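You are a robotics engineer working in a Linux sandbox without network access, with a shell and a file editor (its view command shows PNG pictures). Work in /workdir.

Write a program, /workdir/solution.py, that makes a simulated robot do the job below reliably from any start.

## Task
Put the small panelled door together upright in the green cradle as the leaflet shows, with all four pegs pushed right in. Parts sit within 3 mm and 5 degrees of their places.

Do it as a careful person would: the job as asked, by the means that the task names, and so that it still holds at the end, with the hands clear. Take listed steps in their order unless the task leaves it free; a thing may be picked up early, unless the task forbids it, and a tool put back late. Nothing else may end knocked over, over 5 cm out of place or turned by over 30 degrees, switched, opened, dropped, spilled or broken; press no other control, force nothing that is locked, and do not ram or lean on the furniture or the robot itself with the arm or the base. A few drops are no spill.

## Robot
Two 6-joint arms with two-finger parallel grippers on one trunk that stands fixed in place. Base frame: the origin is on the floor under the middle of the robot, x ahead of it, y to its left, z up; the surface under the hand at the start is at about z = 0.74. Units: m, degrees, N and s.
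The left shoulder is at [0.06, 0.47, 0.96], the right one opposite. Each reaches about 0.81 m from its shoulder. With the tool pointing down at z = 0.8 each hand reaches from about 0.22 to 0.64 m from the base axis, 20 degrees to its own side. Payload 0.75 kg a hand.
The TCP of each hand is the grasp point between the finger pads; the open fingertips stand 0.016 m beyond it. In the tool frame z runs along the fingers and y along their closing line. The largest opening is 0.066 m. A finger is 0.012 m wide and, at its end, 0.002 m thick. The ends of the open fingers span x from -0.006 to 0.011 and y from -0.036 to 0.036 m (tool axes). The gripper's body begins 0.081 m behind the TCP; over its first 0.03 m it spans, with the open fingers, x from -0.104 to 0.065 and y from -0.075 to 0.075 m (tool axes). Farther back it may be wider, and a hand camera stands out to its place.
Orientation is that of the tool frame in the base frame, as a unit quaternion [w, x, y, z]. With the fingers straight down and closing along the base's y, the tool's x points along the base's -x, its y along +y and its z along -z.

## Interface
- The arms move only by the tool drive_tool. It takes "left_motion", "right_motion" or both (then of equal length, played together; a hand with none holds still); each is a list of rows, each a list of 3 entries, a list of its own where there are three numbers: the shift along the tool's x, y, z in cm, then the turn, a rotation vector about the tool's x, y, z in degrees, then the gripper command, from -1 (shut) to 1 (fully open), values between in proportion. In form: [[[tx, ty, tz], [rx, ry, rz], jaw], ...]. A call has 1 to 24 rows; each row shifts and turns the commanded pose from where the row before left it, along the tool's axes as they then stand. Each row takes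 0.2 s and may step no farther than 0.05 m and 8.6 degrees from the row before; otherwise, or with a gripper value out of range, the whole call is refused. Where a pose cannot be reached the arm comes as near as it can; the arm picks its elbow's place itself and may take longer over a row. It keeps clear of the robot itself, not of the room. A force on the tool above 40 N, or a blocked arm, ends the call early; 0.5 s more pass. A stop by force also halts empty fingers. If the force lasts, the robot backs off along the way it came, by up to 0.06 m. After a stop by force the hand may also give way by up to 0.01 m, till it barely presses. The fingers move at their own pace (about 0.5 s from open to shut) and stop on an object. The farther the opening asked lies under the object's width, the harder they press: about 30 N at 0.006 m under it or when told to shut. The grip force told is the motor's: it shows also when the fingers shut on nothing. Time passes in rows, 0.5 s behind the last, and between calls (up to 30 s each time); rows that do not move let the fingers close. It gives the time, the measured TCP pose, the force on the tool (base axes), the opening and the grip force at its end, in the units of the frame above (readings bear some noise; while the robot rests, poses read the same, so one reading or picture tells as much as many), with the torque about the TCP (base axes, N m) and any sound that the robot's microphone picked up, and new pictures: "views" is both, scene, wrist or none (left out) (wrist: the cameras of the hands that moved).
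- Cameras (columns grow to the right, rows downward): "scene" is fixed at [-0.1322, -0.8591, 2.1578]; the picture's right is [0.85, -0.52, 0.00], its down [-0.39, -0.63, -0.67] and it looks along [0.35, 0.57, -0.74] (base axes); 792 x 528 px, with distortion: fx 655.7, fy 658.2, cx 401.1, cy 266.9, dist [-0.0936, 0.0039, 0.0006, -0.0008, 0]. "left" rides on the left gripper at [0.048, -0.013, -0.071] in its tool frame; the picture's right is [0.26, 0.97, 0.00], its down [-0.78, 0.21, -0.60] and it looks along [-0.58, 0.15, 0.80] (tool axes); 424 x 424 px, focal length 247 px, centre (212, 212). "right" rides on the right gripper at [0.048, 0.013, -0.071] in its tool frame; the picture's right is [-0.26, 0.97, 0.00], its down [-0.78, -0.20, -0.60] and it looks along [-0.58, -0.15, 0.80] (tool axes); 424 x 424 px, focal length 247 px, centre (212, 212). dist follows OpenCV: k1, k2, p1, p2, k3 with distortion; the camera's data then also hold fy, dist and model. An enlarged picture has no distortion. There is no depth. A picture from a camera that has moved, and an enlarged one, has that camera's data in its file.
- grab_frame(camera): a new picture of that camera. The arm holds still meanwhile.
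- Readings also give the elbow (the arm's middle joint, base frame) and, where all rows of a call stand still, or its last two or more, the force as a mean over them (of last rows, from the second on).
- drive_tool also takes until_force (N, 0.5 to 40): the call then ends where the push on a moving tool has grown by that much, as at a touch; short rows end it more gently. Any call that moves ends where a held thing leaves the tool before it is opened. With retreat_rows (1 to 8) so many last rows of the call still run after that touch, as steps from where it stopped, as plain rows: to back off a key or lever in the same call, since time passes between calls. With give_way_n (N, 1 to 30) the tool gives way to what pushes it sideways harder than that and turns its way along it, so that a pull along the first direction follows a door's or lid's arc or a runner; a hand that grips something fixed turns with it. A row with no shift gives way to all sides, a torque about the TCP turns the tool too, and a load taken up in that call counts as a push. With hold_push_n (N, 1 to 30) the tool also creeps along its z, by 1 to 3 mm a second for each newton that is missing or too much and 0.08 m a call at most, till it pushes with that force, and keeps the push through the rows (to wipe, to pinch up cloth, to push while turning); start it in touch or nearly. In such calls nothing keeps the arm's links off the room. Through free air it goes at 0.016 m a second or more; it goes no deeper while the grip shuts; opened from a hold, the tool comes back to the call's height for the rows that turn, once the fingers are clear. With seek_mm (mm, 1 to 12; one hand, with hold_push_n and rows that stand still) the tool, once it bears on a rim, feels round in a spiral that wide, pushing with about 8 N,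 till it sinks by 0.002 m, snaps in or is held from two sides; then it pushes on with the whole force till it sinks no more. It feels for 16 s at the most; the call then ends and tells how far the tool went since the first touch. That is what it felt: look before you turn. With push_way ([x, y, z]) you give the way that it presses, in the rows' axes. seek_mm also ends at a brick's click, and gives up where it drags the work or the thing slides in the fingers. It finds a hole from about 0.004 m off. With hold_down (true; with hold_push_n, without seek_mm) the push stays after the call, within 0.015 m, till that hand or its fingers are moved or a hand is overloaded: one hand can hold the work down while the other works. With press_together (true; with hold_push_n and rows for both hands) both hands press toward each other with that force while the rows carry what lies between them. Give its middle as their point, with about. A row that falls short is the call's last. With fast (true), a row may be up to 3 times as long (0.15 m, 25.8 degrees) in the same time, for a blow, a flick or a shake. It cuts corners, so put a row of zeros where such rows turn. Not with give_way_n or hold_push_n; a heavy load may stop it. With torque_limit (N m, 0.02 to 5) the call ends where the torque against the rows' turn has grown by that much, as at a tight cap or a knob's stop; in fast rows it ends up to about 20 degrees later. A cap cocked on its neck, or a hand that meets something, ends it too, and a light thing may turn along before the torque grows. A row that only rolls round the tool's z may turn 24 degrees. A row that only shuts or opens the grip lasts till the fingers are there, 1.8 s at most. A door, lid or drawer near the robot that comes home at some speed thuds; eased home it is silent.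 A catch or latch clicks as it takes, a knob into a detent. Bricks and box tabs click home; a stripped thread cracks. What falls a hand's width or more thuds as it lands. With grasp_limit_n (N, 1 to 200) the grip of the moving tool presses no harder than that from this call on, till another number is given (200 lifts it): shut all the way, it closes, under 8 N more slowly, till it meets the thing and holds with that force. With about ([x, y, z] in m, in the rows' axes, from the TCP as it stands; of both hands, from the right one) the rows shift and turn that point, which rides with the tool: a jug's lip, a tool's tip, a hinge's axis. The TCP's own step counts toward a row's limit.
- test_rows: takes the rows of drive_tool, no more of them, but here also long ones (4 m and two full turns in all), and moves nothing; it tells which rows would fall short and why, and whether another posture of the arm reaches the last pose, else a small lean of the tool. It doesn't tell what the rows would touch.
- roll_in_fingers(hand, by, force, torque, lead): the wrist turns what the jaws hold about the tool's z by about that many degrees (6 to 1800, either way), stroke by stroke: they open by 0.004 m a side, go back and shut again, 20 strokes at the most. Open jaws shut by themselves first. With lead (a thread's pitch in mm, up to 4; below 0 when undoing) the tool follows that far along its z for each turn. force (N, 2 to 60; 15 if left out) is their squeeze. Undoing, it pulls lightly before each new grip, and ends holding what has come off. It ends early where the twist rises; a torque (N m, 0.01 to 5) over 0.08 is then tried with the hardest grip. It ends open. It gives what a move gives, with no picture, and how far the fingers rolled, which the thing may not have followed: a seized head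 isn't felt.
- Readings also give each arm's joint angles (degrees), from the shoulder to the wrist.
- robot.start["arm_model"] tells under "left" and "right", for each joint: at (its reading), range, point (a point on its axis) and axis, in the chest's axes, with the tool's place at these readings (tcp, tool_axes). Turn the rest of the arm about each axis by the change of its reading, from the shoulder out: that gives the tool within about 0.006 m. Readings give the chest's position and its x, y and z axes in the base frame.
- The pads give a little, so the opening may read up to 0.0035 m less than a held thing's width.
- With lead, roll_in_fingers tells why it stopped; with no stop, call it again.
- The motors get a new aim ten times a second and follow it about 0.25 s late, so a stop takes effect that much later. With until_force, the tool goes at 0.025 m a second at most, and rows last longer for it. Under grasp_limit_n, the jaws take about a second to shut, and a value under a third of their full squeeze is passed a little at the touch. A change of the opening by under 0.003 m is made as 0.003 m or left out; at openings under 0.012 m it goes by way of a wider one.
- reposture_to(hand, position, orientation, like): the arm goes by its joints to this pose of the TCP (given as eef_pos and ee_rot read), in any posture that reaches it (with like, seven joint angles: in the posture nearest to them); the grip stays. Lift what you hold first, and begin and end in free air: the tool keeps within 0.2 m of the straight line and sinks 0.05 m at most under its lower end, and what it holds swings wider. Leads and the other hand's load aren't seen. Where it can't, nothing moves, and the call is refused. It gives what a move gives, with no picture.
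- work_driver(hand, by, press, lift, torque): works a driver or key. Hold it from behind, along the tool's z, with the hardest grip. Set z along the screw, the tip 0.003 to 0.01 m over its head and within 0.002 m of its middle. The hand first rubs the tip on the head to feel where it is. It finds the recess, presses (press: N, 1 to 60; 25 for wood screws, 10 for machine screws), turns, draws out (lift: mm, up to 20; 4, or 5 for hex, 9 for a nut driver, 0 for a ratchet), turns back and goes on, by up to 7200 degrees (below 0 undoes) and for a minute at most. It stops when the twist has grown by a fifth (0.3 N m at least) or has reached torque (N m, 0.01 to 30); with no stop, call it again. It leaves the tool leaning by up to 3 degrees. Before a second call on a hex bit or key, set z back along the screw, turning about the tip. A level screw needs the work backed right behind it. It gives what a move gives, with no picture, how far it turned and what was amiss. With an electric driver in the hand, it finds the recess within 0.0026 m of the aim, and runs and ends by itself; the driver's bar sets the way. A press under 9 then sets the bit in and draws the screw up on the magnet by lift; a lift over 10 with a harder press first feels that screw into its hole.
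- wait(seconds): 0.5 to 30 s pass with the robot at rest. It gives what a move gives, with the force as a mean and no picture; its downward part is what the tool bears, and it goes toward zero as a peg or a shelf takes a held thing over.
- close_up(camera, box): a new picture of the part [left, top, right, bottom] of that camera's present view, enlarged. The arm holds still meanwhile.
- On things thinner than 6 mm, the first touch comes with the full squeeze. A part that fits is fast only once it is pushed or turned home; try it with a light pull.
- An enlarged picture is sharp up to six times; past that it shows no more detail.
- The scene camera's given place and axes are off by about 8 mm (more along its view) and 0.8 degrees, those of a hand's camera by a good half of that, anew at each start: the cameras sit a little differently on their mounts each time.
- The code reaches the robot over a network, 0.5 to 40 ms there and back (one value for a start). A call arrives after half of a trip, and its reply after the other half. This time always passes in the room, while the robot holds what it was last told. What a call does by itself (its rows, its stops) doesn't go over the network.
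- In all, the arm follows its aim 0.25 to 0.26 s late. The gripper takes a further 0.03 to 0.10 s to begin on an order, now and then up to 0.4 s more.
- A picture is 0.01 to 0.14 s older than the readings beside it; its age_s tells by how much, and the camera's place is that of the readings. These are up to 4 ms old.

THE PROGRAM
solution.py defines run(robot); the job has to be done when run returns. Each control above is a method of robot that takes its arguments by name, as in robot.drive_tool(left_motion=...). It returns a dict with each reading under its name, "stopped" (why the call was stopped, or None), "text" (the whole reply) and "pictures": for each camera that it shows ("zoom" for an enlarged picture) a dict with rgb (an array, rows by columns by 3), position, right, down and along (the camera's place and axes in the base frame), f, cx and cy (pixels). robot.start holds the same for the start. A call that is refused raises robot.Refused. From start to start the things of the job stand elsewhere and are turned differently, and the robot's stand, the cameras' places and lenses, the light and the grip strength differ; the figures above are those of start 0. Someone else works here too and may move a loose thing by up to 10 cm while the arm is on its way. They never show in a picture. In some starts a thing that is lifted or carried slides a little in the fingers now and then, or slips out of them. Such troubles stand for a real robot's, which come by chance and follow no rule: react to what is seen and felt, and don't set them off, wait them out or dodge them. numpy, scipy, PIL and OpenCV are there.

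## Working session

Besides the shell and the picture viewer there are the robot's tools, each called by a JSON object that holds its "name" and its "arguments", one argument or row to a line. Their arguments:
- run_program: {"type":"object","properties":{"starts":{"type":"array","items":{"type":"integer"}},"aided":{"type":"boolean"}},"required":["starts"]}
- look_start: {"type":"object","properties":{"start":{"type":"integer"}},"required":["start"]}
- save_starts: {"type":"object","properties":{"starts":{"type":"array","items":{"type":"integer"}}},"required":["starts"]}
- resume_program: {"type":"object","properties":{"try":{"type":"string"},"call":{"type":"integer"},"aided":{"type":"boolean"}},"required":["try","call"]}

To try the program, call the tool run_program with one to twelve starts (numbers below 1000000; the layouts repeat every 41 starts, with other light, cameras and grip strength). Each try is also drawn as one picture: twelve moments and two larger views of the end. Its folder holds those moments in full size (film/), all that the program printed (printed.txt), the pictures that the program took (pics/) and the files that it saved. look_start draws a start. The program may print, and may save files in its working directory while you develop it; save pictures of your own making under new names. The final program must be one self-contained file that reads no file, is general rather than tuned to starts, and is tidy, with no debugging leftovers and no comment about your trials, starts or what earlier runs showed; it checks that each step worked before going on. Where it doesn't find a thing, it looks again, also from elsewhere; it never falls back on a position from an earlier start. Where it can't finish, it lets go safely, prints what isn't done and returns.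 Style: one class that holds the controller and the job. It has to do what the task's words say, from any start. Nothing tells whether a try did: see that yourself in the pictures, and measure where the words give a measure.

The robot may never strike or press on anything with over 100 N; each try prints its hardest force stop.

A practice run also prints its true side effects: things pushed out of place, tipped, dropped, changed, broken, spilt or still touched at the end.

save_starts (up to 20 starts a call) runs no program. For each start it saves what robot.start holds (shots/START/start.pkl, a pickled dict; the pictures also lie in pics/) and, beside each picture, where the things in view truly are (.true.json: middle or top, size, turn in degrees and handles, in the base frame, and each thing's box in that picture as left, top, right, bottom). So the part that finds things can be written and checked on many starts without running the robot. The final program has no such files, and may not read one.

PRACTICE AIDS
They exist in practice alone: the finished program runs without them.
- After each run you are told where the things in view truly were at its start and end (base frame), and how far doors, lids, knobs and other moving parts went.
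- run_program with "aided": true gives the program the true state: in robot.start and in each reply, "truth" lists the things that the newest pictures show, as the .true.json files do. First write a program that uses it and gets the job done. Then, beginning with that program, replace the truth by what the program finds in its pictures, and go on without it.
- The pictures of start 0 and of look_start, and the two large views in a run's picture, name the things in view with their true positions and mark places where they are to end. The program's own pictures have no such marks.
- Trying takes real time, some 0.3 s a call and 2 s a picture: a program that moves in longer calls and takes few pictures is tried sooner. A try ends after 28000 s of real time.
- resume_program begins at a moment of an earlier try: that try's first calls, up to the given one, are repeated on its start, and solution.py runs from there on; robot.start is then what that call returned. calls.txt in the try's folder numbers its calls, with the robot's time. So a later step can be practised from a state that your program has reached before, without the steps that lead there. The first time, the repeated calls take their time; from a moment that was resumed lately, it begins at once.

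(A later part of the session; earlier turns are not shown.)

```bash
                part.arm, part.lost = None, True
                raise Setback(f'the {part.kind} slipped out of the fingers')

    def send(self, arm, aims):''')
sub('d_ctl.py','''        for first in range(0, len(rows), 24):
            reply = self.read(self.robot.drive_tool(**{arm.name + '_motion': rows[first:first + 24]}, **options))
            if reply['stopped'] or 'short' in reply['text']:
                arm.aim, arm.command, arm.in_step = arm.q, forward(arm.q), False
                return False
        return True
''','''        while rows:
            reply = self.read(self.robot.drive_tool(**{arm.name + '_motion': rows[:24]}))
            if reply['stopped'] or 'short' in reply['text']:
                arm.aim, arm.command, arm.in_step = arm.q, forward(arm.q), False
                break
            rows = rows[24:]
        self.mind_the_grips()
        return not rows
''')
sub('d_ctl.py','''    def set_jaw(self, arm, opening, **options):''','''    def set_jaw(self, arm, opening):''')
sub('d_ctl.py','''[arm.aim] * 4, **options)''','''[arm.aim] * 4)''')
sub('d_ctl.py','''        self.read(self.robot.reposture_to(
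            hand=arm.name, position=(pose[:3, 3] / 1000).tolist(), like=np.insert(q * arm.signs, 2, 0).tolist(),
            orientation=np.roll(Rotation.from_matrix(pose[:3, :3]).as_quat(), 1).tolist()))
        arm.aim, arm.command, arm.in_step = q, forward(q), True
''','''        with contextlib.suppress(self.robot.Refused):
            reply = self.read(self.robot.reposture_to(
                hand=arm.name, position=(pose[:3, 3] / 1000).tolist(), like=np.insert(q * arm.signs, 2, 0).tolist(),
                orientation=np.roll(Rotation.from_matrix(pose[:3, :3]).as_quat(), 1).tolist()))
            arm.in_step = not reply['stopped']
            arm.aim = q if arm.in_step else arm.q
            arm.command = forward(arm.aim)
''')
sub('d_ctl.py','''        """Joint angles that lead to a goal clear of everything, or None.

        Two trees grow from the ends toward count random places until they meet.
        """''','''        """Joint angles that lead to a goal clear of everything and keep a held part over the board, or None.

        Two trees grow from the ends toward count random places until they meet.
        """''')
sub('d_ctl.py','''        def free(q):
            needed = np.minimum(margin, (at_ends + 0.08 * np.maximum(length(q[:, None], ends) - 25, 0)).min(1)) - 1.5
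            return clearance(self.body(arm, q), fixed, margin) >= np.maximum(needed, min(0.3, *at_ends))
''','''        def depth(q):
            return apply(self.tool(arm, q) @ arm.grip, arm.part.shape.middle)[:, X] if arm.part else np.zeros(len(q))

        def free(q):
            needed = np.minimum(margin, (at_ends + 0.08 * np.maximum(length(q[:, None], ends) - 25, 0)).min(1)) - 1.5
            return ((clearance(self.body(arm, q), fixed, margin) >= np.maximum(needed, min(0.3, *at_ends)))
                    & (depth(q) > min(-150, *depth(ends)) - 600 / margin))
''')
E
cat > src/e_see.py <<'E'
    # ------------------------------------------------------------ seeing

    def loosen(self, parts, doubt, about):
        """Adds doubt to the poses of parts, as one twist of the frame about that they all share."""
        carry = np.zeros((len(self.spread), 6))
        for part in parts:
            carry[part.slots] = adjoint(inv(part.pose) @ about)
        self.spread += carry @ np.diag(doubt ** 2) @ carry.T

    def allow_for_play(self):
        """After a touch, the cradle and all in it may have shifted."""
        door = [part for part in self.parts if part.fitted]
        self.loosen(door, six((0.6, 0.3, 0), (0, 0, 0.12)), door[0].pose)
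        self.loosen(door[1:], six(0, (0, 0.3, 0)), door[0].pose @ shift(z=45))
        for part in door[1:]:
            self.loosen([part], PLAY[part.kind], part.pose)
        self.touched = False

    def suspect(self, part):
        """Allows for a part's having slid in the fingers or having been pushed."""
        if part.arm:
            self.loosen([part], six((5, 1, 5), (1.5, 6, 1.5)), self.tool(part.arm) @ shift(*FINGERTIP))
        elif part.kind == 'cradle':
            self.loosen([item for item in self.parts if item.fitted], six((8, 2, 0), (0, 0, 1)), part.pose)
        elif part.fitted:
            self.loosen([part], UPSET[part.kind], part.pose)
        else:
            self.loosen([part], six(3, 2), part.pose @ shift(*part.shape.middle))

    def place_part(self, part, pose, doubt=None):
        """Sets a part's pose; with a doubt about its middle, all that was known of it before is forgotten."""
        part.pose = pose
        if part.arm:
            part.arm.grip = inv(self.tool(part.arm)) @ pose
        if doubt is not None:
            self.spread[part.slots, :] = self.spread[:, part.slots] = 0
            self.loosen([part], doubt + 1e-4, pose @ shift(*part.shape.middle))

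    def relabel(self, part, twin):
        """Describes a part by another frame of its own."""
        carry = adjoint(inv(twin))
        self.spread[part.slots, :] = carry @ self.spread[part.slots, :]
        self.spread[:, part.slots] = self.spread[:, part.slots] @ carry.T
        self.place_part(part, part.pose @ twin)

    def poses(self):
        return np.array([part.pose for part in self.parts])

    def marks(self, view, camera, poses, wanted=None, step=6):
        """The edge points that a camera should see on the parts, each in its part's own frame."""
        present = [part.number for part in self.parts if not part.lost or part.number in (wanted or ())]
        columns = []
        for k in wanted or present:
            points, directions, edge = outline(view, self.parts[k].shape, inv(camera) @ poses[k], step)
            columns.append((points, directions, np.full(len(edge), k), edge + 1000 * k, apply(poses[k], points)))
        points, directions, owner, edge, places = (np.concatenate(column) for column in zip(*columns))
        solids = np.concatenate([apply(poses[k], self.parts[k].shape.blocks) for k in present])
        seen = ~hidden(camera[:3, 3], places, solids)
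        seen[seen] = ~hidden(camera[:3, 3], places[seen], apply(self.base, view.screens), 1.0)
        _, edge, counts = np.unique(edge[seen], return_inverse=True, return_counts=True)
        doubt = np.array([part.shape.doubt for part in self.parts])[owner[seen]]
        return Bag(points=points[seen], directions=directions[seen], places=places[seen], owner=owner[seen],
                   peers=counts[edge], doubt=doubt)

    def prominence(self, eye, poses, marks):
        """How surely each mark should show: an edge between two faces of one part may not."""
        weights = np.ones(len(marks.owner))
        for k in np.unique(marks.owner):
            own, origin = marks.owner == k, apply(inv(poses[k]), eye)
            rays = marks.points[own] - origin
            aside = 0.7 * unit(np.cross(rays, marks.directions[own]))
            on_part = [hidden(origin, origin + 3 * (rays + side), self.parts[k].shape.blocks) for side in (aside, -aside)]
            weights[own] = np.where(on_part[0] & on_part[1], 0.3, 1)
        return weights

    def measure(self, view, camera, first, poses, marks, radius):
        """How far each mark lies from an edge of the picture, and how that changes with every pose."""
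        to_view = inv(camera) @ poses[marks.owner]
        points = np.einsum('nij,nj->ni', to_view[:, :3, :3], marks.points) + to_view[:, :3, 3]
        normals = image_normals(points, np.einsum('nij,nj->ni', to_view[:, :3, :3], marks.directions))
        scale = view.f / points[:, 2]
        radii = np.clip(radius * scale, 1.5 + radius / 2, 14)
        offsets, found = find_edges(view, project(view, points), normals, radii)
        push = np.column_stack([normals, -(normals * points[:, :2]).sum(1) / points[:, 2]]) * scale[:, None]
        own = np.einsum('ni,nij->nj', push, to_view[:, :3, :3])
        slopes = np.zeros((len(points), len(poses) + 1, 6))
        slopes[np.arange(len(points)), marks.owner] = np.column_stack([own, np.cross(marks.points, own)])
        to_first = inv(first) @ camera
        push = push @ to_first[:3, :3].T
        slopes[:, -1] = -np.column_stack([push, np.cross(apply(to_first, points), push)])
        shared = 0.15 ** 2 + (marks.doubt * scale) ** 2
        return (slopes.reshape(len(points), -1), offsets, found / (0.35 ** 2 + marks.peers * shared),
                np.sqrt((0.25 * radii) ** 2 + 3 * shared), marks.owner)

    def first_guess(self, views, turns, camera, doubt):
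        """Twists for all parts and the camera that bring the doubtful ones near what the pictures show."""
        poses, change = self.poses(), np.zeros((len(self.parts) + 1, 6))
        if np.sqrt(np.trace(doubt[3:, 3:])) * views[0].f > 3:
            marks = self.marks(views[0], camera @ turns[0], poses)
            if len(marks.owner) > 20:
                directions = np.einsum('nij,nj->ni', poses[marks.owner, :3, :3], marks.directions)
                change[-1] = hunt(views[0], marks.places, directions,
                                  lambda twists: inv(camera @ motion(twists) @ turns[0]), doubt, self.random, 5000)
        for part in self.parts:
            spread = self.spread[part.slots, part.slots]
            if not part.lost and np.diag(spread) @ np.repeat([1, norm(part.shape.hull).max() ** 2 / 3], 3) > 6:
                choices = [(self.marks(view, eye, poses, [part.number], 3), view, eye)
                           for view, eye in zip(views, camera @ motion(change[-1]) @ turns)]
                marks, view, eye = max(choices, key=lambda choice: min(len(choice[0].owner), 120))
                if len(marks.owner) > 20:
                    change[part.number] = hunt(view, marks.points, marks.directions,
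                                               lambda twists: inv(eye) @ part.pose @ motion(twists), spread, self.random)
        return change

    def fit(self, views, camera, doubt):
        """Fits the camera and all parts to pictures taken from one place. Nothing is stored yet.

        The first picture's camera is expected at camera, with the covariance doubt.
        """
        before = np.concatenate([self.poses(), [camera]])
        spread = np.pad(self.spread, (0, 6))
        spread[-6:, -6:] = doubt
        turns = np.array([inv(views[0].reported) @ view.reported for view in views])
        prior, change = np.linalg.inv(spread), self.first_guess(views, turns, camera, doubt)
        for stage, radius in enumerate((3, 2, 1.3, 0.9, 0.6, 0.4)):
            poses = before @ motion(change)
            if stage in (0, 2):
                marks = [self.marks(view, eye, poses[:-1]) for view, eye in zip(views, poses[-1] @ turns)]
            columns = [self.measure(view, eye, poses[-1], poses[:-1], some, radius)
                       for view, eye, some in zip(views, poses[-1] @ turns, marks) if len(some.owner)]
            if not columns:
                return Bag(quality=0, counts=np.zeros(len(self.parts)))
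            slopes, offsets, weights, widths, owner = (np.concatenate(column) for column in zip(*columns))
            step = np.zeros(change.size)
            for _ in range(4):
                trust = weights / (1 + ((offsets - slopes @ step) / widths) ** 2) ** 2
                knowledge = slopes.T @ (slopes * trust[:, None]) + prior
                step = np.linalg.solve(knowledge, slopes.T @ (trust * offsets) - prior @ change.ravel())
            change += step.reshape(-1, 6)
        expected = np.concatenate([self.prominence(poses[-1, :3, 3], poses, some) for some in marks])
        shown = expected * (weights > 0) * (abs(offsets - slopes @ step) < 1.4 * widths)
        counts, shown, expected = (np.bincount(owner, each, len(self.parts)) for each in (None, shown, expected))
        return Bag(poses=before @ motion(change), spread=np.linalg.inv(knowledge), counts=counts,
                   quality=shown.sum() / (expected.sum() + 6), support=shown / (expected + 1e-9))

    def fit_boldly(self, views, result, doubt, parts):
        """Improves a fit by letting those of some parts move far that the pictures don't bear out."""
        weak = [part for part in parts if result.counts[part.number] >= 10 and result.support[part.number] < 0.7]
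        while weak:
            known = self.spread.copy()
            for part in weak:
                self.suspect(part)
            attempt, self.spread = self.fit(views, result.poses[-1], doubt), known
            better = [part for part in weak if attempt.quality > result.quality
                      and attempt.support[part.number] > max(0.55, result.support[part.number] + 0.1)]
            if len(better) == len(weak):
                return attempt
            weak = better
        return result

    def adopt(self, views, result):
        self.spread = result.spread[:-6, :-6].copy()
        for part, pose, support, count in zip(self.parts, result.poses, result.support, result.counts):
            self.place_part(part, pose)
            part.support = support if count >= 10 else None
        self.place_views(views, result.poses[-1])

    @staticmethod
    def place_views(views, camera):
        for view in views:
            view.camera = camera @ inv(views[0].reported) @ view.reported

    def screens(self, name):
        """The blocks of the arms that may hide things from a camera, in the base frame."""
        blocks = [self.body(arm, loaded=False)[:4 if arm.name == name else None] for arm in self.arms]
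        return apply(inv(self.base), np.concatenate(blocks))

    def picture(self, name, window=None):
        if window is None:
            view = view_of(self.robot.grab_frame(camera=name)['pictures'][name])
        else:
            view = view_of(self.robot.close_up(camera=name, box=window)['pictures']['zoom'])
        view.screens = self.screens(name)
        return view

    def look(self, arm, spots=(), field=70, focus=()):
        """Takes a picture and close-ups, field mm across, of spots, and updates all that they show.

        The parts in focus may have moved, the first one also far along its length.
        """
        if self.touched:
            self.allow_for_play()
        camera = self.tool(arm) @ self.lens(arm)
        views = arm.views = [self.picture(arm.name)]
        for spot in apply(inv(camera), np.reshape(spots, (-1, 3))):
            half = int(np.clip(field / 2 * WRIST_FOCUS / spot[2], 36, 150))
            u, v = np.clip(project(views[0], spot), half, WRIST_SIZE - half).astype(int).tolist()
            views.append(self.picture(arm.name, [u - half, v - half, u + half, v + half]))
        self.place_views(views, camera)
        slopes = np.array([twist_of(inv(camera) @ self.tool(arm, model=model) @ self.lens(arm, model))
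                           for model in arm.model + np.diag(MODEL_DOUBT * 1e-4)]).T / (MODEL_DOUBT * 1e-4)
        doubt = slopes @ arm.spread @ slopes.T + np.diag(six(0.5, 0.1) ** 2)
        narrow, wide = (np.diag(six(6, 1.5) * size) ** 2 for size in ((0, 1) if len(arm.sightings) > 5 else (1, 1.5)))
        result = self.fit(views, camera, doubt + narrow)
        if result.quality < 0.8 and (narrow.any() or result.counts[:2].sum() > 100):
            attempt = self.fit(views, camera, doubt + wide)
            result = attempt if attempt.quality > result.quality + 0.04 else result
        result = self.fit_boldly(views, result, doubt, [*focus, self.parts[1]])
        if result.quality < 0.55:
            return False
        known = self.spread.copy()
        self.adopt(views, result)
        slide = self.slide_of(focus[0], views) if focus else 0
        if abs(slide) > 1.5:
            self.spread = known
            self.place_part(focus[0], focus[0].pose @ shift(*slide * focus[0].shape.axis), six(0.8, 0.5))
            result = self.fit(views, result.poses[-1], doubt)
            self.adopt(views, result)
        if result.counts[:2].sum() > 80:
            spread = result.spread[-6:, -6:] + np.diag(six(0.2, 0.04) ** 2)
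            arm.sightings.append((arm.q, result.poses[-1], np.linalg.inv(np.linalg.cholesky(spread))))
            self.calibrate(arm)
        return True

    def sees(self, arm, focus, spots=(), field=70):
        """Looks, and tells whether the pictures bear out the pose of the first part in focus."""
        return self.look(arm, spots, field, focus) and (focus[0].support or 0) > 0.5

    def viewpoint(self, arm, spots, heading, dip, distance=190, roll=None, keep_clear=()):
        """Joint angles from which the hand's camera sees spots, as nearly along a direction as it can, or None."""
        spots, count = np.reshape(spots, (-1, 3)), 2500
        scatter = self.random.normal(size=(3, count)) * self.random.uniform(0.2, 1.6, count)
        headings, dips = heading + 25 * scatter[0], np.clip(dip + 20 * scatter[1], -10, 89)
        distances, rolls = distance * np.exp(0.4 * abs(scatter[2]) - 0.1), self.random.uniform(-180, 180, count)
        cameras = (shift(*spots.mean(0)) @ turn(Z, headings) @ turn(Y, 90 + dips) @ turn(Z, rolls + 90)
                   @ shift(z=-distances) @ turn(X, -self.random.uniform(12, 30, count)))
        tools = cameras @ inv(self.lens(arm))
        q = self.joints(arm, tools)
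        costs = (((headings - heading) * np.cos(np.radians(dip)) / 12) ** 2 + ((dips - dip) / 15) ** 2
                 + (1.73 * distances / distance) ** 2 + norm((q - arm.q) * JOINT_LEVER) / 500
                 + (0 if roll is None else ((rolls - roll) / 15) ** 2))
        reachable = np.flatnonzero(self.headroom(arm, tools) > 2)
        order = reachable[np.argsort(costs[reachable])]
        others = np.concatenate([self.things(), self.body(self.other(arm))])
        fixed, margin = np.concatenate([others, *keep_clear]), 22 if len(arm.sightings) > 2 else 55
        for some in np.array_split(order, len(order) // 40 + 1):
            for k in some[clearance(self.body(arm, q[some]), fixed, margin) >= margin]:
                eye = cameras[k, :3, 3]
                targets = spots + 28 * unit(eye - spots)
                if not hidden(eye, targets, np.concatenate([others, self.body(arm, q[k])[:4]]), 3).any():
                    return q[k]
        return None

    def face(self, arm, spots, heading, dip, distance=190, roll=None, keep_clear=()):
        """Sends an empty hand to look at spots from its own side; tells whether it got there."""
        self.set_jaw(arm, FULL_OPENING)
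        q = self.viewpoint(arm, spots, -heading * arm.side, dip, distance, roll, keep_clear)
        return q is not None and self.move(arm, q)

    # ------------------------------------------------------------ weighing one pose against another

    def unexplained(self, views, part):
        """The views with the edges masked out that belong to anything but one part."""
        others = [item.number for item in self.parts if item is not part and not item.lost]
        results = []
        for view in views:
            mask = np.ones(view.size[::-1], np.float32)
            places = self.marks(view, view.camera, self.poses(), others, 2).places
            u, v = np.clip(np.rint(project(view, apply(inv(view.camera), places))), 0, view.size - 1).astype(int).T
            mask[v, u] = 0
            results.append(Bag(**{**vars(view), 'maps': {}, 'toll': 0.1, 'mask': cv2.erode(mask, np.ones((5, 5)))}))
        return results

    def evidence(self, part, pose, views, slides=None):
        """How strongly views speak for a pose of a part or, by its crosswise edges, for each of some slides."""
        poses = self.poses()
        poses[part.number] = pose
        tries = pose @ shift(*np.outer(part.shape.axis, [0] if slides is None else slides))
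        total = np.zeros(len(tries))
        for view in views:
            marks = self.marks(view, view.camera, poses, [part.number], 3)
            used = (abs(marks.directions @ part.shape.axis) < 0.5) | (slides is None)
            if used.any():
                total += used.sum() * match(view, marks.points[used], marks.directions[used], inv(view.camera) @ tries, 1)
        return total

    def slide_of(self, part, views):
        """How far a part is seen to lie along its length from where it is thought to be."""
        views, coarse, fine = self.unexplained(views, part), np.arange(-28, 29, 4), np.arange(-2, 2, 0.25)
        scores = np.concatenate([self.evidence(part, part.pose @ shift(*slide * part.shape.axis), views, fine)
                                 for slide in coarse])
        slides = (coarse[:, None] + fine).ravel()
        return slides[scores.argmax()] if scores.max() > 1.5 * max(scores[abs(slides) < 1.2].max(), 0) + 6 else 0

    def turn_round(self, part, views, margin):
        """Turns a part's pose end for end or side for side if views speak for that; tells whether they did."""
        views, middle = self.unexplained(views, part), shift(*part.shape.middle)
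        flips = [middle @ flip @ inv(middle) for flip in (np.eye(4), turn(X, 180), turn(Y, 180), turn(Z, 180))]
        scores = np.array([self.evidence(part, part.pose @ flip, views)[0] for flip in flips])
        if part.kind in ('panel', 'muntin', 'peg') or scores.max() <= scores[0] + margin:
            return False
        self.relabel(part, flips[scores.argmax()])
        return True

E
cat > src/f_start.py <<'E'
    # ------------------------------------------------------------ getting to know the place

    def clear_the_view(self):
        """Lifts both hands and takes them to their own sides."""
        for arm in self.arms:
            tool = self.tool(arm)
            self.glide(arm, shift(min(0, 300 - tool[X, 3]), 0, max(0, 1120 - tool[Z, 3])) @ tool, 25)
            self.get_in_step(arm, self.rest_joints(arm))

    def find_board(self, view):
        """Seeks the green cradle in a picture and checks the whole kit around it; tells whether it is there."""
        hue, saturation, value = cv2.split(cv2.cvtColor(cv2.blur(view.rgb, (3, 3)), cv2.COLOR_RGB2HSV))
        green = (hue > 30) & (hue < 95) & (saturation > 35) & (value > 15)
        _, labels, stats, _ = cv2.connectedComponentsWithStats(green.astype(np.uint8))
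        for label in 1 + np.argsort(-stats[1:, cv2.CC_STAT_AREA])[:4]:
            rays = np.column_stack([(np.argwhere(labels == label)[:, ::-1] - view.centre) / view.f,
                                    np.ones(stats[label, cv2.CC_STAT_AREA])]) @ view.reported[:3, :3].T
            eye = view.reported[:3, 3]
            spots = (eye + rays * (TABLE_HEIGHT + 65 - eye[2]) / rays[:, 2:])[:, :2]
            centre, sides, angle = cv2.minAreaRect(spots.astype(np.float32))
            if not 150 < max(sides) < 450:
                continue
            yaw = (angle + (90 if sides[0] > sides[1] else 0) + 90) % 180 - 90
            self.base = inv(shift(*centre, TABLE_HEIGHT + 19) @ turn(Z, yaw))
            camera = self.base @ view.reported
            carry = adjoint(inv(camera))
            result = self.fit([view], camera, carry @ np.diag(six((12, 20, 15), (0.8, 0.8, 4)) ** 2) @ carry.T)
            if result.quality > 0.6:
                found = view.reported @ inv(result.poses[-1])
                sight = found[:3, 3] - eye
                place = eye + sight * (TABLE_HEIGHT + 19 - eye[2]) / sight[2]
                self.base = inv(shift(*place) @ turn(Z, np.degrees(twist_of(found)[5])))
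                return True
        return False

    def locate_kit(self):
        """Finds the board in the scene picture, or else with the hands' cameras."""
        if self.find_board(self.picture('scene')):
            return True
        for arm, heading, dip in itertools.product(self.arms, (-45, -15, -75), (45, 60)):
            camera = shift(200, -80 * arm.side, 260) @ turn(Z, heading * arm.side) @ turn(Y, 105 + dip) @ turn(Z, 90)
            self.get_in_step(arm, inverse(camera @ inv(arm.mount)))
            found = self.find_board(self.picture(arm.name))
            self.get_in_step(arm, self.rest_joints(arm))
            if found:
                return True
        return False

    def survey(self, arm):
        """Looks at the kit from all round until the arm's own errors are known; gives the views."""
        tour = [((-50, 90, 20), 30, 60, 0, 330), ((-30, 150, 50), 0, 40, -30, 300), ((-20, 220, 40), -15, 60, 70, 280),
                ((-50, 60, 20), 40, 75, -90, 240), ((-40, 20, 40), 80, 55, 170, 240), ((0, 60, 60), 80, 25, 20, 220),
                ((-20, 60, 50), 20, 20, 0, 220)]
        views = []
        for number, ((x, y, z), heading, dip, roll, distance) in enumerate(tour * 2):
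            if number >= len(tour) and len(arm.sightings) >= len(tour) - 1:
                break
            if self.face(arm, (x, y * arm.side, z), heading, dip, distance, roll * arm.side) and self.look(arm):
                views += arm.views
        self.park(arm)
        ensure(len(arm.sightings) >= 5, f"the {arm.name} hand's camera can't make out the kit")
        return views

    def shade(self, part, views):
        """How light the upper half of a standing panel looks against the pictures that show it."""
        points, values = apply(part.pose, grid([0], (-12, 0, 12), (80, 100, 120)).T), []
        for view in views:
            seen = apply(inv(view.camera), points)
            pixels = project(view, seen)
            others = np.concatenate([self.things([part]), apply(self.base, view.screens)])
            shown = ((pixels > 0) & (pixels < view.size - 1)).all(1) & ~hidden(view.camera[:3, 3], points, others, 2)
            u, v = np.rint(pixels[shown]).astype(int).T
            values.extend(view.image[v, u].mean(1) - np.median(view.image))
        ensure(values, 'a panel is not in view')
        return np.median(values)

    # ------------------------------------------------------------ finding a part again

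    def examine(self, part, wanted=1, mates=()):
        """Looks closely at a part that no hand holds, from side after side; tells whether it is there."""
        shape, views, shown, missed = part.shape, [], 0, 0
        reach = shape.axis * max(0, shape.size.max() / 2 - 25)
        near = self.arms[int(apply(inv(self.base) @ part.pose, shape.middle)[Y] < 0)]
        for arm, heading in ((near, 55), (self.other(near), 55), (near, 10), (near, 90), (self.other(near), 10)):
            spots = apply(part.pose, shape.middle + np.unique([reach, -reach], axis=0))
            dip = 25 if part.fitted or spots[:, Z].max() > 90 else 50
            if not self.face(arm, spots.mean(0), heading, dip, 150 + 0.3 * shape.size.max()):
                continue
            if self.sees(arm, [part, *mates], spots):
                views += arm.views
                shown += 1
                self.turn_round(part, views, 0 if wanted > 1 else SURE_MARGIN)
            elif part.support is not None:
                missed += 1
            if shown == wanted or missed == 2:
                break
        return shown > 0 and missed < 2

    def resting_poses(self, part, spot, roll, count):
        """Random poses near a spot in which a part lies on what is there or leans against it."""
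        def cells(points):
            return np.moveaxis(np.clip(points[..., :2] / 4 + 200, 0, 399).astype(int), -1, 0)

        heights, shape = np.full((400, 400), -19.0), part.shape
        for block in self.things([part]):
            under = tuple(map(slice, cells(block.min(0) + 3), cells(block.max(0) + 1)))
            heights[under] = np.maximum(heights[under], block[:, Z].max())
        x, y = self.random.normal(spot[:2], 100, (count, 2)).T
        pitch = 75 * self.random.uniform(-1.2, 1, count).clip(0) ** 2
        bank = self.random.normal(0, 20, count) * (self.random.random(count) < 0.15)
        poses = (shift(x, y) @ turn(Z, self.random.uniform(0, 360, count)) @ turn(Y, pitch) @ turn(X, roll + bank)
                 @ lying(shape))
        corners = shape.hull.reshape(-1, 3) - shape.middle
        probes = apply(poses, [shape.middle + corners * (1 - share * shape.axis) for share in (0, 0.5, 1)])
        poses[:, Z, 3] += (heights[tuple(cells(probes))] - probes[..., Z]).max((1, 2))
        return poses

    def climb(self, part, views, typical, batches):
        """Picks from batches of poses, which show a part much as a typical one does, those that fit views best."""
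        shape, to_view = part.shape, inv(views[0].camera) @ typical
        points, directions, _ = outline(views[0], shape, to_view, 2)
        shown = self.random.permutation(np.flatnonzero(~hidden(inv(to_view)[:3, 3], points, shape.blocks)))
        if len(shown) < 10:
            return []

        def scores(poses, blur, count):
            return sum(match(view, points[shown[:count]], directions[shown[:count]], inv(view.camera) @ poses, blur)
                       for view in views)

        coarse, middle = 2 if shape.rods else 4, shift(*shape.middle)
        poses = np.concatenate([batch[np.argsort(-scores(batch, coarse, 36))[:40]] for batch in batches])
        stride = np.append(np.ones(3), 2 / np.sqrt(shape.size @ shape.size - shape.size ** 2))
        for blur, size, keep in ((coarse, coarse, 100), (coarse, 2, 50), (2, 2, 25), (2, 1, 12), (1, 0.6, 4)):
            steps = self.random.normal(size=(len(poses), 10000 // len(poses), 6)) * size * stride
            tries = poses[:, None] @ middle @ motion(steps * np.linspace(0, 1.3, steps.shape[1])[:, None]) @ inv(middle)
            merit = scores(tries.reshape(-1, 4, 4), blur, 90).reshape(len(poses), -1)
            poses = tries[np.arange(len(poses)), merit.argmax(1)][np.argsort(-merit.max(1))[:keep]]
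        return list(poses)

    def likely_poses(self, part, views, spot, anchors):
        """The best few poses for a part that lies near a spot or stands near one of some anchor poses."""
        views, shape, found = self.unexplained(views, part), part.shape, []
        for roll in (0,) if part.kind in ('panel', 'peg') else (0, 90):
            found += self.climb(part, views, shift(*spot) @ turn(X, roll) @ lying(shape),
                                (self.resting_poses(part, spot, roll, 40000) for _ in range(8)))
        for anchor in anchors:
            steps = self.random.normal(size=(3, 10000, 6)) * six((3, 20, 20), (12, 4, 4)) * [[[0.05]], [[0.3]], [[1]]]
            found += self.climb(part, views, anchor, anchor @ motion(steps))
        merit = [self.evidence(part, pose, views)[0] for pose in found]
        best = []
        for k in np.argsort(merit)[::-1]:
            if merit[k] > 0.06 * shape.size.max() * len(views) and all(
                    norm(apply(found[k], shape.middle) - apply(pose, shape.middle)) > 20 for pose in best):
                best.append(found[k])
        return best[:2]

    def find(self, part, seat):
        """Seeks a part that is not where it was, first near there and then all over the table."""
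        part.lost, part.fitted, self.touched = True, False, True
        last = apply(part.pose, part.shape.middle)
        for spot in SEARCH_SPOTS[np.argsort(norm((SEARCH_SPOTS - last)[:, :2] * (1.5, 1)))]:
            views = []
            for arm in self.arms:
                self.park(self.other(arm))
                for heading in (5, 80):
                    if self.face(arm, spot, heading, 60, 270):
                        self.look(arm)
                        views += arm.views
            for pose in self.likely_poses(part, views, spot, [part.rack, seat]) if views else ():
                part.lost = False
                self.place_part(part, pose, six(2, np.degrees(4 / part.shape.size.max())))
                if self.examine(part, 2):
                    return
                part.lost = True
        raise Setback(f'the {part.kind} is nowhere to be seen')

E
cat > src/g_plan.py <<'E'
    # ------------------------------------------------------------ choosing a grip

    @staticmethod
    def spins(part):
        """The turns about its upright after which a part looks the same."""
        return turn(Z, np.arange(0, 360, {'peg': 22.5, 'stile': 360}.get(part.kind, 180)))

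    @staticmethod
    def flips(part):
        """The ways up in which a part looks the same."""
        middle = shift(*part.shape.middle)
        return middle @ turn(X, np.array([0, 180] if part.kind in ('panel', 'muntin') else [0])) @ inv(middle)

    def lift_height(self, part):
        """How far a part must rise to be free of its rack or its joints."""
        heights = np.arange(0, 200, 4.0)
        gaps = clearance(apply(shift(z=heights) @ part.pose, part.shape.hull), self.things([part]), 6)
        return heights[np.argmax(gaps >= 6)] + 4

    def rate(self, arm, part, tools, width, strokes, spare):
        """The costs of taking or leaving a part with given tool poses; infinite where that can't be done.

        The part must be able to make the strokes from there, and the fingers to open by spare on each side.
        """
        costs, some, fixed = np.zeros(len(tools)), np.arange(len(tools)), self.things([part])
        room, gaps = np.full(len(tools), np.inf), np.full(len(tools), 8.0)
        stations = [(np.eye(4), shift(z=-back), width + 2 * spare) for back in (0, BACK_OFF / 2, BACK_OFF)]
        stations += [(stroke, np.eye(4), width) for stroke in strokes]
        for stroke, back, _ in stations:
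            room[some] = np.minimum(room[some], self.headroom(arm, stroke @ tools[some] @ back))
            some = some[room[some] > 1]
        q = self.joints(arm, tools[some])
        costs[some] = (4 / (room[some] + 1) + abs(q[:, 3]) / 200 + (q[:, 5] / 200) ** 2
                       + (np.maximum(0, 55 - q[:, 2]) / 18) ** 2)
        for stroke, back, opening in stations:
            blocks = self.body(arm, self.joints(arm, stroke @ tools[some] @ back), opening, False)[:, :-1]
            gaps[some] = np.minimum(gaps[some], clearance(blocks, fixed, 8))
            some = some[gaps[some] > 0.8]
        return np.where((room > 1) & (gaps > 0.8), costs + 3 / (gaps + 0.5), np.inf)

    def rate_grips(self, arm, part, families, poses, strokes, spare, extra=0.0):
        """For every grip of a part: its cost at the best of some poses of the part, and that pose's number."""
        costs = np.concatenate([
            self.rate(arm, part, (poses[:, None] @ family.tools).reshape(-1, 4, 4), family.width, strokes, spare)
            .reshape(len(poses), -1) for family in families], 1) + np.reshape(extra, (-1, 1))
        return costs.min(0), costs.argmin(0)

    def rate_taking(self, arm, part, families):
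        """For every grip: the cost of taking a part with it, and the frame of the part that it then refers to."""
        if part.arm:
            costs = np.concatenate([np.full(len(family.tools), 0 if family is families[-1] and arm.part else np.inf)
                                    for family in families])
            return costs, np.tile(np.eye(4), (len(costs), 1, 1))
        twins = self.spins(part) if part.kind == 'peg' else self.flips(part)[:1 if part.pose[Z, Z] > 0.7 else 2]
        costs, best = self.rate_grips(arm, part, families, part.pose @ twins, [shift(z=self.lift_height(part))],
                                      TAKING_SPARE)
        return costs, twins[best]

    def rate_leaving(self, arm, step, families):
        """For every grip: the cost of fitting a part with it, the part's spin and the height of letting go."""
        part, spins = step.part, self.spins(step.part)
        way = np.array([part.pose, step.seat()]) if step.engaged else step.seat() @ np.array(step.way)
        costs = []
        for lift in step.releases:
            leaving = way[-1] @ shift(z=lift)
            costs.append(self.rate_grips(arm, part, families, leaving @ spins, way[:-1] @ inv(leaving), LEAVING_SPARE))
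        costs, spin = np.swapaxes(costs, 0, 1)
        costs = costs + np.sqrt(step.releases)[:, None] / 2
        best = costs.argmin(0)
        twins = spins[spin[best, np.arange(len(best))].astype(int)]
        tips = apply(twins @ np.concatenate([family.tools for family in families]), FINGERTIP)
        barred = np.concatenate([np.full(len(family.tools), step.width not in (None, family.width) and not step.engaged)
                                 for family in families])
        costs = np.where(barred, np.inf, costs.min(0)) + (norm(tips[:, :2]) / 35) ** 2 + abs(tips[:, Z]) / 60
        return costs, twins, np.array(step.releases)[best]

    def plan(self, step, whim):
        """Chooses who takes a part and who fits it, with which grips, and where it changes hands.

        Random costs of up to whim vary the choice. A plan without a twin only moves the part to a better place.
        """
        part, families = step.part, list(GRIPS[step.part.kind])
        if part.arm:
            about = motion(self.random.normal(size=(20, 6)) * six(0.7, 0.5))
            families.append(Bag(tools=inv(part.arm.grip) @ about, width=part.arm.width, costs=np.ones(len(about))))
        tools = np.concatenate([family.tools for family in families])
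        widths = np.concatenate([np.full(len(family.tools), family.width) for family in families])
        own = np.concatenate([family.costs for family in families]) + self.random.uniform(0, whim, len(tools))
        leaving = [self.rate_leaving(arm, step, families) for arm in self.arms]
        taking = [(np.zeros(len(tools)), last) if step.engaged else self.rate_taking(arm, part, families)
                  for arm, (_, last, _) in zip(self.arms, leaving)]
        plans = []
        for arm, (take, first), (leave, last, lift) in zip(self.arms, taking, leaving):
            k = np.argmin(take + own + leave)
            plans.append(Bag(cost=take[k] + own[k] + leave[k], holds=[(arm, first[k] @ tools[k], widths[k])],
                             twin=last[k] @ inv(first[k]), lift=lift[k]))
            k = np.argmin(take + own)
            plans.append(Bag(cost=np.inf if step.engaged else take[k] + own[k] + DETOUR_COST, twin=None,
                             holds=[(arm, first[k] @ tools[k], widths[k])]))
        for giver, (take, first), (leave, last, lift) in zip(self.arms, taking, leaving[::-1]):
            hope = (take + own).min() + (leave + own).min() + HANDOVER_COST
            if part.kind != 'peg' and not step.engaged and hope < min(plan.cost for plan in plans):
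                cost, i, j, meeting = self.plan_meeting(giver, part, tools, widths, take + own, leave + own)
                plans.append(Bag(cost=cost + HANDOVER_COST, meeting=meeting @ inv(first[i]),
                                 twin=last[j] @ inv(first[i]), lift=lift[j],
                                 holds=[(giver, first[i] @ tools[i], widths[i]),
                                        (self.other(giver), first[i] @ tools[j], widths[j])]))
        best = min(plans, key=lambda plan: plan.cost)
        ensure(np.isfinite(best.cost), f'no hand can get a grip on the {part.kind}')
        return best

    def plan_meeting(self, giver, part, tools, widths, take, leave):
        """The cheapest pair of grips that two hands can have on a part at once, and a pose to meet at."""
        taker = self.other(giver)
        givers, takers = (np.argsort(costs)[:min(count, np.isfinite(costs).sum())]
                          for costs, count in ((take, 700), (leave, 24)))

        def hands(arm, some):
            blocks = np.array([hand_blocks(arm.side, width + 2 * TAKING_SPARE) for width in widths[some]])
            return np.concatenate([np.einsum('nij,nbcj->nbci', poses[:, :3, :3], blocks) + poses[:, None, None, :3, 3]
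                                   for poses in (tools[some], tools[some] @ shift(z=-BACK_OFF))], 1)

        giving = hands(giver, givers)
        gaps = np.array([clearance(giving, taking, 40) for taking in hands(taker, takers)]).T
        pairs = np.where(gaps > 12, take[givers, None] + leave[takers] + 60 / (gaps + 1), np.inf)
        keep = np.argsort(pairs.min(1))[:120]
        givers, pairs, count, fixed = givers[keep], pairs[keep], 700, self.things([part])
        places = self.random.normal((-135, apply(self.base, (350, 0, 0))[Y], 220), (40, 60, 55), (count, 3))
        leans = self.random.normal(0, 18, (2, count)) * self.random.choice((1, 1, 3), count)
        meetings = (shift(*places.T) @ turn(X, leans[0]) @ turn(Y, leans[1])
                    @ turn(Z, self.random.uniform(0, 360, count)) @ shift(*-part.shape.middle))
        exposure = np.where(clearance(apply(meetings, part.shape.hull), fixed, 30) < 30, np.inf,
                            ((places[:, X] + 100) / 60) ** 2 + places[:, Z] / 200 + norm(leans.T) / 60)
        strain = []
        for arm, some in ((giver, givers), (taker, takers)):
            poses = meetings @ tools[some, None]
            room = np.minimum(self.headroom(arm, poses), self.headroom(arm, poses @ shift(z=-60)))
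            roll = abs(self.joints(arm, poses)[..., 5])
            strain.append(np.where(room > 3, 12 / np.maximum(room, 1) + roll / 300, np.inf))
        costs = (pairs[..., None] + strain[0][:, None] + strain[1] + exposure).reshape(-1, count)
        for k in np.argsort(costs.min(0))[:min(250, np.isfinite(costs.min(0)).sum())]:
            i, j = np.unravel_index(costs[:, k].argmin(), pairs.shape)
            bodies = [self.body(arm, self.joints(arm, meetings[k] @ tools[n] @ shift(z=np.array([0, -60]))),
                                widths[n] + 2 * TAKING_SPARE, False)
                      for arm, n in ((giver, givers[i]), (taker, takers[j]))]
            if (clearance(np.concatenate(bodies), fixed, 25).min() >= 25
                    and clearance(bodies[0], bodies[1][0], 12).min() >= 12):
                return costs[:, k].min(), givers[i], takers[j], meetings[k]
        return np.inf, 0, 0, np.eye(4)

E
cat > src/h_hand.py <<'E'
    # ------------------------------------------------------------ taking, handing over and letting go

    def stand_off(self, arm, tool, width, part):
        """Goes to a place in front of a grip, as far back and with the fingers as wide open as there is room for."""
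        narrow, fixed = width + 2 * TAKING_SPARE, self.things([part])
        for back, opening in ((70, FULL_OPENING), (45, FULL_OPENING), (60, narrow), (BACK_OFF, narrow)):
            tools = tool @ shift(z=np.linspace(-back, -BACK_OFF, 3))
            q = self.joints(arm, tools)
            if (self.headroom(arm, tools).min() > 1 and clearance(self.body(arm, q, narrow), fixed, 4).min() >= 4
                    and clearance(self.body(arm, q[:1], opening), self.things(), 10)[0] >= 10):
                break
        self.set_jaw(arm, opening)
        ensure(self.move(arm, q[0]), f'there is no way to the {part.kind}')

    def take(self, arm, part, grip, width):
        """Looks at a part, closes in, shuts the fingers on it and checks that they hold it."""
        self.stand_off(arm, part.pose @ grip, width, part)
        if part.arm:
            self.suspect(part)
        ensure(self.sees(arm, [part], apply(part.pose @ grip, FINGERTIP), 90), f'the {part.kind} is not in its place')
        opening = width + 2 * (LEAVING_SPARE if part.fitted else TAKING_SPARE)
        self.set_jaw(arm, opening)
        goal, arm.width = part.pose @ grip, width
        for back, pace in ((BACK_OFF * 0.7, 8), (0, 3)):
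            self.glide(arm, goal @ shift(z=-back), pace)
            self.settle(arm, goal @ shift(z=-back), six(1.5 if back else 0.8, 0.6), FINGERTIP, 2 if back else 4)
        tips = self.tool(arm) @ shift(*FINGERTIP)
        misfit = twist_of(inv(tips) @ goal @ shift(*FINGERTIP))
        if norm(misfit[:3]) < 4:
            self.set_jaw(arm, 0)
        if not width - 3.5 < arm.opening < width + 1.5:
            self.back_off(arm, opening)
            self.suspect(part)
            raise Setback(f'the fingers missed the {part.kind}')
        if part.arm:
            part.arm.part = None
        self.touched |= part.fitted
        part.arm, arm.part, part.fitted = arm, part, False
        seated = shift(*FINGERTIP) @ motion(misfit * [1, 0, 1, 0, 1, 0]) @ shift(*-FINGERTIP)
        self.place_part(part, self.tool(arm) @ seated @ inv(grip), six(0.01, 0.01))
        self.loosen([part], six((0.8, 0.4, 0.8), (0.8, 0.8, 0.6)), tips)

    def back_off(self, arm, opening):
        self.set_jaw(arm, opening)
        self.glide(arm, self.tool(arm) @ shift(z=-BACK_OFF), 3)

    def let_go(self, arm):
        if arm.part:
            arm.part.arm, arm.part = None, None
        self.back_off(arm, arm.width + 2 * LEAVING_SPARE)

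    def fetch(self, step, plan):
        """Brings a part into the hand that is to fit it."""
        part, arm = step.part, plan.holds[0][0]
        if not part.arm:
            heights = self.lift_height(part) + np.array([16, 8, 0])
            self.take(arm, part, *plan.holds[0][1:])
            if not step.engaged:
                goals = shift(z=heights) @ self.tool(arm)
                self.glide(arm, goals[np.argmax(np.append(self.headroom(arm, goals[:-1]) > 1, True))], 3, touching=True)
        if len(plan.holds) > 1:
            ensure(self.move(arm, self.joints(arm, plan.meeting @ inv(arm.grip))), 'the hands cannot meet')
            self.take(plan.holds[1][0], part, *plan.holds[1][1:])
            self.back_off(arm, arm.width + 2 * TAKING_SPARE)
            self.park(arm)
        if plan.twin is not None:
            self.relabel(part, inv(plan.twin))

    def put_down(self, arm):
        """Lays the held part on a free place of the board, near its middle."""
        part, count = arm.part, 4000
        step = {'peg': 15, 'panel': 180}.get(part.kind, 90)
        x, y = self.random.normal((-110, apply(self.base, (350, 0, 0))[Y]), (30, 110), (count, 2)).T
        poses = (shift(x, y) @ turn(Z, self.random.uniform(0, 360, count))
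                 @ turn(X, step * self.random.integers(0, 24, count)) @ lying(part.shape))
        poses[:, Z, 3] -= apply(poses, part.shape.hull)[..., Z].min((1, 2))
        hulls, fixed = apply(poses, part.shape.hull), self.things([part])
        free = (clearance(hulls, fixed[fixed[..., Z].max(1) > 1], 18) >= 18) & (hulls[..., X].min((1, 2)) > -215)
        lifts = 1 + self.random.exponential(8, count)
        tools = shift(z=lifts) @ poses @ inv(arm.grip)
        costs = np.full(count, np.inf)
        costs[free] = self.rate(arm, part, tools[free], arm.width, [shift(z=30)], LEAVING_SPARE)
        k = np.argmin(costs + lifts / 2 + norm(np.column_stack([x - x.mean(), y - y.mean()])) / 40)
        ensure(np.isfinite(costs[k]) and self.move(arm, self.joints(arm, shift(z=30) @ tools[k])),
               f'there is no room to put the {part.kind} down')
        self.glide(arm, tools[k], 3)
        self.let_go(arm)
        self.place_part(part, poses[k], six(3, 3))

    # ------------------------------------------------------------ fitting

    def watch(self, arm, spots, heading, dip, poses):
        """Sends the free hand to where it sees spots and stays clear of the held part going through poses."""
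        tools = np.array(poses) @ inv(arm.grip)
        swept = self.body(arm, self.joints(arm, np.concatenate([tools, tools[-1:] @ shift(z=-BACK_OFF)])))
        ensure(self.face(self.other(arm), spots[:1] * 2 + spots, heading, dip, keep_clear=list(swept)),
               'the free hand cannot get a view of the joint')
        self.spots = spots

    def inspect(self, arm, field=70):
        """Lets the cameras measure the held part against those that it is to meet; tells whether they see it."""
        focus = [arm.part, *self.mates]
        if arm.part.kind in ('panel', 'top rail'):
            self.look(arm, self.spots[:1], field, focus)
        return self.sees(self.other(arm), focus, self.spots, field)

    def steer(self, arm, pose, tolerance, lead=ORIGIN, pace=3.0, rounds=3):
        """Leads the held part to a pose, with most care for its point lead."""
        goal, point = pose @ inv(arm.grip), apply(arm.grip, lead)
        if abs(self.error(self.tool(arm), goal, point) / tolerance).max() > 5:
            self.glide(arm, goal, pace, point)
        self.settle(arm, goal, tolerance, point, rounds)

    def sweep(self, arm, lead, reach, way):
        """Rubs the held part to and fro with the wrist, which has the least friction, while the arm presses on."""
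        slopes = self.slopes(arm, apply(arm.grip, lead))
        weights = 1 / six(np.where(way, 3, 0.3), np.where(way, 0.2, 0.8))
        phase = np.linspace(0, 2 * np.pi, 21)[1:, None]
        beats = self.random.permutation([1, 2, 3])[[0, 1, 2, 2, 2, 2]]
        wanted = reach * np.sin(phase * beats) * self.random.choice((-1, 1), 6)
        turns = np.linalg.lstsq(np.vstack([slopes[:, 3:] * weights[:, None], np.eye(3)]),
                                np.vstack([(wanted * weights).T, np.zeros((3, len(phase)))]), rcond=None)[0].T
        turns += np.tanh(turns / 0.05) * arm.slack[3:, 2]
        self.send(arm, arm.aim + np.pad(turns, ((0, 0), (3, 0))))

    def enter(self, arm, rim, reach=0, lead=ORIGIN, way=(0, 0, -1), tries=3, guided=False, care=0.5):
        """Presses the held part lightly where it would stand on a rim, and feels about until it sinks in.

        The pose at the rim is given by a function. A guided part is already in its joint and needs no aiming.
        """
        way = np.array(way, float)
        tolerance = six(np.where(way, 1.2, care), 0.4)

        def depth():
            return (apply(arm.part.pose, lead) - apply(rim(), lead)) @ way

        for attempt in range(tries):
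            if attempt:
                self.steer(arm, shift(*-2.5 * way) @ rim(), 2 * tolerance, lead, rounds=1)
                self.inspect(arm)
            if depth() >= 1.5:
                return
            if attempt or not guided:
                self.steer(arm, shift(*-2 * way) @ rim(), tolerance, lead, rounds=1 if guided else 3)
                self.note('hover', arm, rim(), lead)
            goal, point = shift(*3.5 * way) @ rim() @ inv(arm.grip), apply(arm.grip, lead)
            if depth() < -6 or guided and not attempt:
                self.glide(arm, goal, 2, point, True)
            else:
                self.nudge(arm, goal, tolerance, point, True)
            self.note('press', arm, rim(), lead)
            if 0.3 < depth() < 1.5:
                self.nudge(arm, shift(*way) @ goal, tolerance, point, True)
                self.note('press', arm, rim(), lead)
            for growth in (0.7, 1, 1.5):
                if depth() < 1.5 and np.any(reach):
                    self.sweep(arm, lead, reach * growth, way)
                    self.note('sweep', arm, rim(), lead)
            if depth() >= 1.5:
                return
        raise Setback(f'the {arm.part.kind} does not go into its joint')

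    def approach(self, arm, step, spots, heading, dip):
        """Brings the held part close to its joint in two stages, measuring it at each."""
        part, grip = arm.part, arm.grip
        way = [part.pose, step.seat()] if step.engaged else step.seat() @ np.array(step.way)
        self.watch(arm, spots, heading, dip, way)
        if not step.engaged:
            self.suspect(part)
            ensure(self.inspect(arm, 110), f'the {part.kind} is not to be seen in the hand')
            ensure(not self.turn_round(part, self.other(arm).views, SURE_MARGIN), f'the {part.kind} is the wrong way round')
            slid = twist_of(shift(*-FINGERTIP) @ arm.grip @ inv(grip) @ shift(*FINGERTIP))
            ensure(abs(slid / six(4, 4)).max() < 1, f'the {part.kind} slid in the fingers')
            self.steer(arm, step.seat() @ step.way[1], six(1.5, 0.5))
        ensure(self.inspect(arm), f'the {part.kind} is not to be seen in the hand')

    def lower(self, arm, pose, slack):
        """Takes the held part the rest of the way and checks that it is within slack of there."""
        self.steer(arm, pose, six(np.where(abs(pose[:3, Z]) > 0.5, 0.8, 3), 1), pace=1.5, rounds=2)
        self.note('lowered', arm, pose, ORIGIN)
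        self.touched = True
        self.inspect(arm)
        ensure((inv(pose) @ arm.part.pose)[Z, 3] < slack, f'the {arm.part.kind} sticks in its joint')

    def aim_to_drop(self, arm, pose, lead):
        """Holds the part right over its joint, so that it falls in when it is let go."""
        tolerance = six((0.35, 0.45, 1.5), (0.3, 0.5, 0.4))
        for _ in range(3):
            self.steer(arm, pose(), tolerance, lead, 1.5, 4)
            self.touched = True
            self.inspect(arm)
            self.note('aimed', arm, pose(), lead)
            if abs(self.error(arm.part.pose, pose(), lead) / tolerance).max() < 1.3:
                return

    def withdraw(self, arm, step):
        """Takes the held part back out along the way that it came."""
        height = (inv(step.seat()) @ arm.part.pose)[Z, 3]
        for way in step.way[::-1]:
            if way[Z, 3] > height - 2:
                self.steer(arm, step.seat() @ way, six(2, 1), rounds=1)
        self.touched = True

    def note(self, *a):
        pass

E
cat > src/i_job.py <<'E'
    # ------------------------------------------------------------ the joints of the door

    def fit_bottom_rail(self, arm, step, lift):
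        side = self.other(arm).side
        self.approach(arm, step, [(0, 120 * side, 50), (0, -110 * side, 50)], 60, 35)
        if lift > 9:
            self.aim_to_drop(arm, step.at(0.2, 0, lift), ORIGIN)
        else:
            self.enter(arm, step.at(0.5, 0, 9), six((0.8, 1.2, 0), (0, 0, 0.3)))
            self.lower(arm, step.seat() @ shift(z=lift), 8 - lift)

    def fit_stile(self, arm, step, lift):
        """Slips the slot over the rail's tenon, past the rail's shoulder and the cradle's back, into the pocket."""
        side, reach = step.side, six((1.2, 0.3, 0), 0)
        self.approach(arm, step, [(0, HOLE_Y * side, 80)], 65, 20)
        self.enter(arm, step.at(-0.1 * side, 1.8, 44), reach)
        self.enter(arm, step.at(-0.6 * side, 1.8, 39), reach, guided=True)
        self.enter(arm, step.at(0.5 * side, -0.7, 9), six((1.2, 1.2, 0), 0), guided=True)
        self.lower(arm, step.seat() @ shift(z=lift), 5)

    def fit_peg(self, arm, step, lift):
        reach, way = six((0, 1, 1), 0), (1, 0, 0)
        self.approach(arm, step, [apply(step.seat(), (0, 0, 26))], 65, 30)
        self.enter(arm, step.at(0, 0, 17.5), reach, way=way)
        self.enter(arm, step.at(0, 0, 11.5), reach, way=way, guided=True)
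        for push in (1.5, 3, 4.5):
            self.lower(arm, step.seat() @ shift(z=lift - push), push + 5)
            if self.offset(step)[Z] < 0.8:
                break

    def fit_muntin(self, arm, step, lift):
        self.approach(arm, step, [(0, 0, 84)], 55, 25)
        self.enter(arm, step.at(0, 0, 8.4), six((1.2, 0, 0), 0))
        self.steer(arm, step.seat() @ shift(z=3), six((2, 0.4, 2), 0.6), pace=1.5)
        self.lower(arm, step.seat() @ shift(z=lift), 3)

    def fit_dark_panel(self, arm, step, lift):
        """Stands the panel in the rail's groove, leans it to leave room for a finger and slides its toe home.

        Let go, it rights itself into the stile's groove.
        """
        out, stile = np.array([0, step.side, 0]), step.mates[0]
        heel, toe = -22.35 * out, 22.35 * out
        self.approach(arm, step, [(0, 70 * step.side, 84)], 55, 25)
        if step.engaged:
            self.enter(arm, step.at(0, -8.5 * step.side, 1), six((1.2, 0, 0), 0), toe + [0, 0, 140], out)
            self.steer(arm, step.seat() @ shift(z=lift), six((2, 0.6, 1), 0.6), pace=1.5)
            return
        self.enter(arm, step.at(0, -20 * step.side, 8.5), six((1.2, 0, 0), (0, 0, 0.8)))
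        self.steer(arm, step.seat() @ step.way[2], six(1.5, 1), heel, 2)
        bias = np.sign(apply(inv(step.seat()) @ stile.pose, (0, -18, 40))[X])
        for aside in (bias / 2, -bias / 2, bias, -bias):
            entry = step.seat() @ shift(1.5 * aside) @ step.way[3]
            self.steer(arm, shift(*-7 * out) @ entry, six((1.2, 1.5, 1.2), 1), toe, 2, 2)
            self.note(f'lean {aside}', arm, entry, toe)
            self.glide(arm, entry @ inv(arm.grip), 1, apply(arm.grip, toe), True)
            self.note('slid', arm, entry, toe)
            self.inspect(arm)
            if apply(inv(stile.pose) @ arm.part.pose, toe)[Y] > -16.5:
                self.steer(arm, step.seat() @ step.way[-1], six((2, 0.5, 1), (0.6, 0.5, 1)), heel, 1.5)
                self.note('final', arm, step.seat() @ step.way[-1], heel)
                return
        raise Setback("the dark panel does not go into the stile's groove")

    def fit_light_panel(self, arm, step, lift):
        """Threads the panel from above between its neighbours, into the muntin's groove and down to the rail's."""
        muntin, foot = step.mates[0], [(0, 40 * step.side, 88)]

        def rim(height):
            aside = apply(muntin.pose, (0, 0, 137))[X] - step.seat()[X, 3]
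            return shift(aside) @ step.seat() @ shift(z=height)

        if step.engaged:
            self.approach(arm, step, foot, 55, 25)
        else:
            self.approach(arm, step, [(0, 20 * step.side, 215)], 60, 30)
            self.enter(arm, lambda: rim(145.5), tries=6, care=(1, 0.4, 0))
            self.enter(arm, lambda: rim(137.5), tries=8, care=(0.35, 1, 0))
            self.steer(arm, step.seat() @ shift(z=max(16, lift + 3)), six(1.5, 0.5))
            self.note('down', arm, step.seat() @ shift(z=max(16, lift + 3)), ORIGIN)
            self.watch(arm, foot, 55, 25, [arm.part.pose, step.seat() @ shift(z=lift)])
            ensure(self.inspect(arm), 'the light panel is not to be seen in the hand')
        if lift > 9:
            self.aim_to_drop(arm, step.at(0, 0, lift), np.array([0, 22.35 * step.side, 0]))
        else:
            self.enter(arm, step.at(0, 0, 8.5), six((1.2, 0, 0), (0, 0, 1)))
            self.lower(arm, step.seat() @ shift(z=lift), 8 - lift)

    def fit_top_rail(self, arm, step, lift):
        """Lowers the rail aslant, one tenon after the other, and then levels it over the panels."""
        side, end = self.other(arm).side, np.array([0, HOLE_Y, 0])

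        def slanted(y, z):
            return lambda: step.seat() @ shift(0, y, 36 + z) @ turn(X, 3.5)

        self.approach(arm, step, [(0, 100 * side, 246), (0, -100 * side, 246)], 70, 25)
        if not step.engaged:
            self.enter(arm, slanted(3, 7.6), lead=-end, tries=8, care=(0.3, 1.5, 0))
            self.steer(arm, slanted(3, -1)(), six((1.5, 1, 1), 0.5), -end)
            self.steer(arm, slanted(-1.8, -2.5)(), six(1, 0.5), end)
            self.note('shifted', arm, slanted(-1.8, -2.5)(), end)
            self.inspect(arm)
            self.enter(arm, slanted(-1.8, -5.4), lead=end, tries=8, care=(0.3, 1, 0))
            self.steer(arm, step.seat() @ shift(z=11), six(1, 0.4), pace=2)
            self.note('level', arm, step.seat() @ shift(z=11), ORIGIN)
            self.inspect(arm)
        self.enter(arm, step.at(0, 0, 7), six((1.5, 0, 0), (0, 0, 0.5)))
        self.lower(arm, step.seat() @ shift(z=lift), 3)

    # ------------------------------------------------------------ the job

    def steps(self, panels):
        """The leaflet's steps in its order, given the panels from dark to light.

        A step's seat is a function, as it follows the parts that it rests on; its way is given from the seat.
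        """
        cradle, rail, top, far_stile, near_stile, muntin = self.parts[1:7]
        stiles, pegs, names = {-1: far_stile, 1: near_stile}, iter(self.parts[:10:-1]), {-1: 'right', 1: 'left'}
        dark, light = (dict(zip((-1, 1), sorted(pair, key=lambda part: part.number))) for pair in (panels[:2], panels[2:]))

        def step(name, part, fit, seat, way, releases=(0,), side=0, mates=(), width=None):
            return Bag(name=f'{names.get(side, "")} {name}'.strip(), part=part, fit=fit, seat=seat, way=way,
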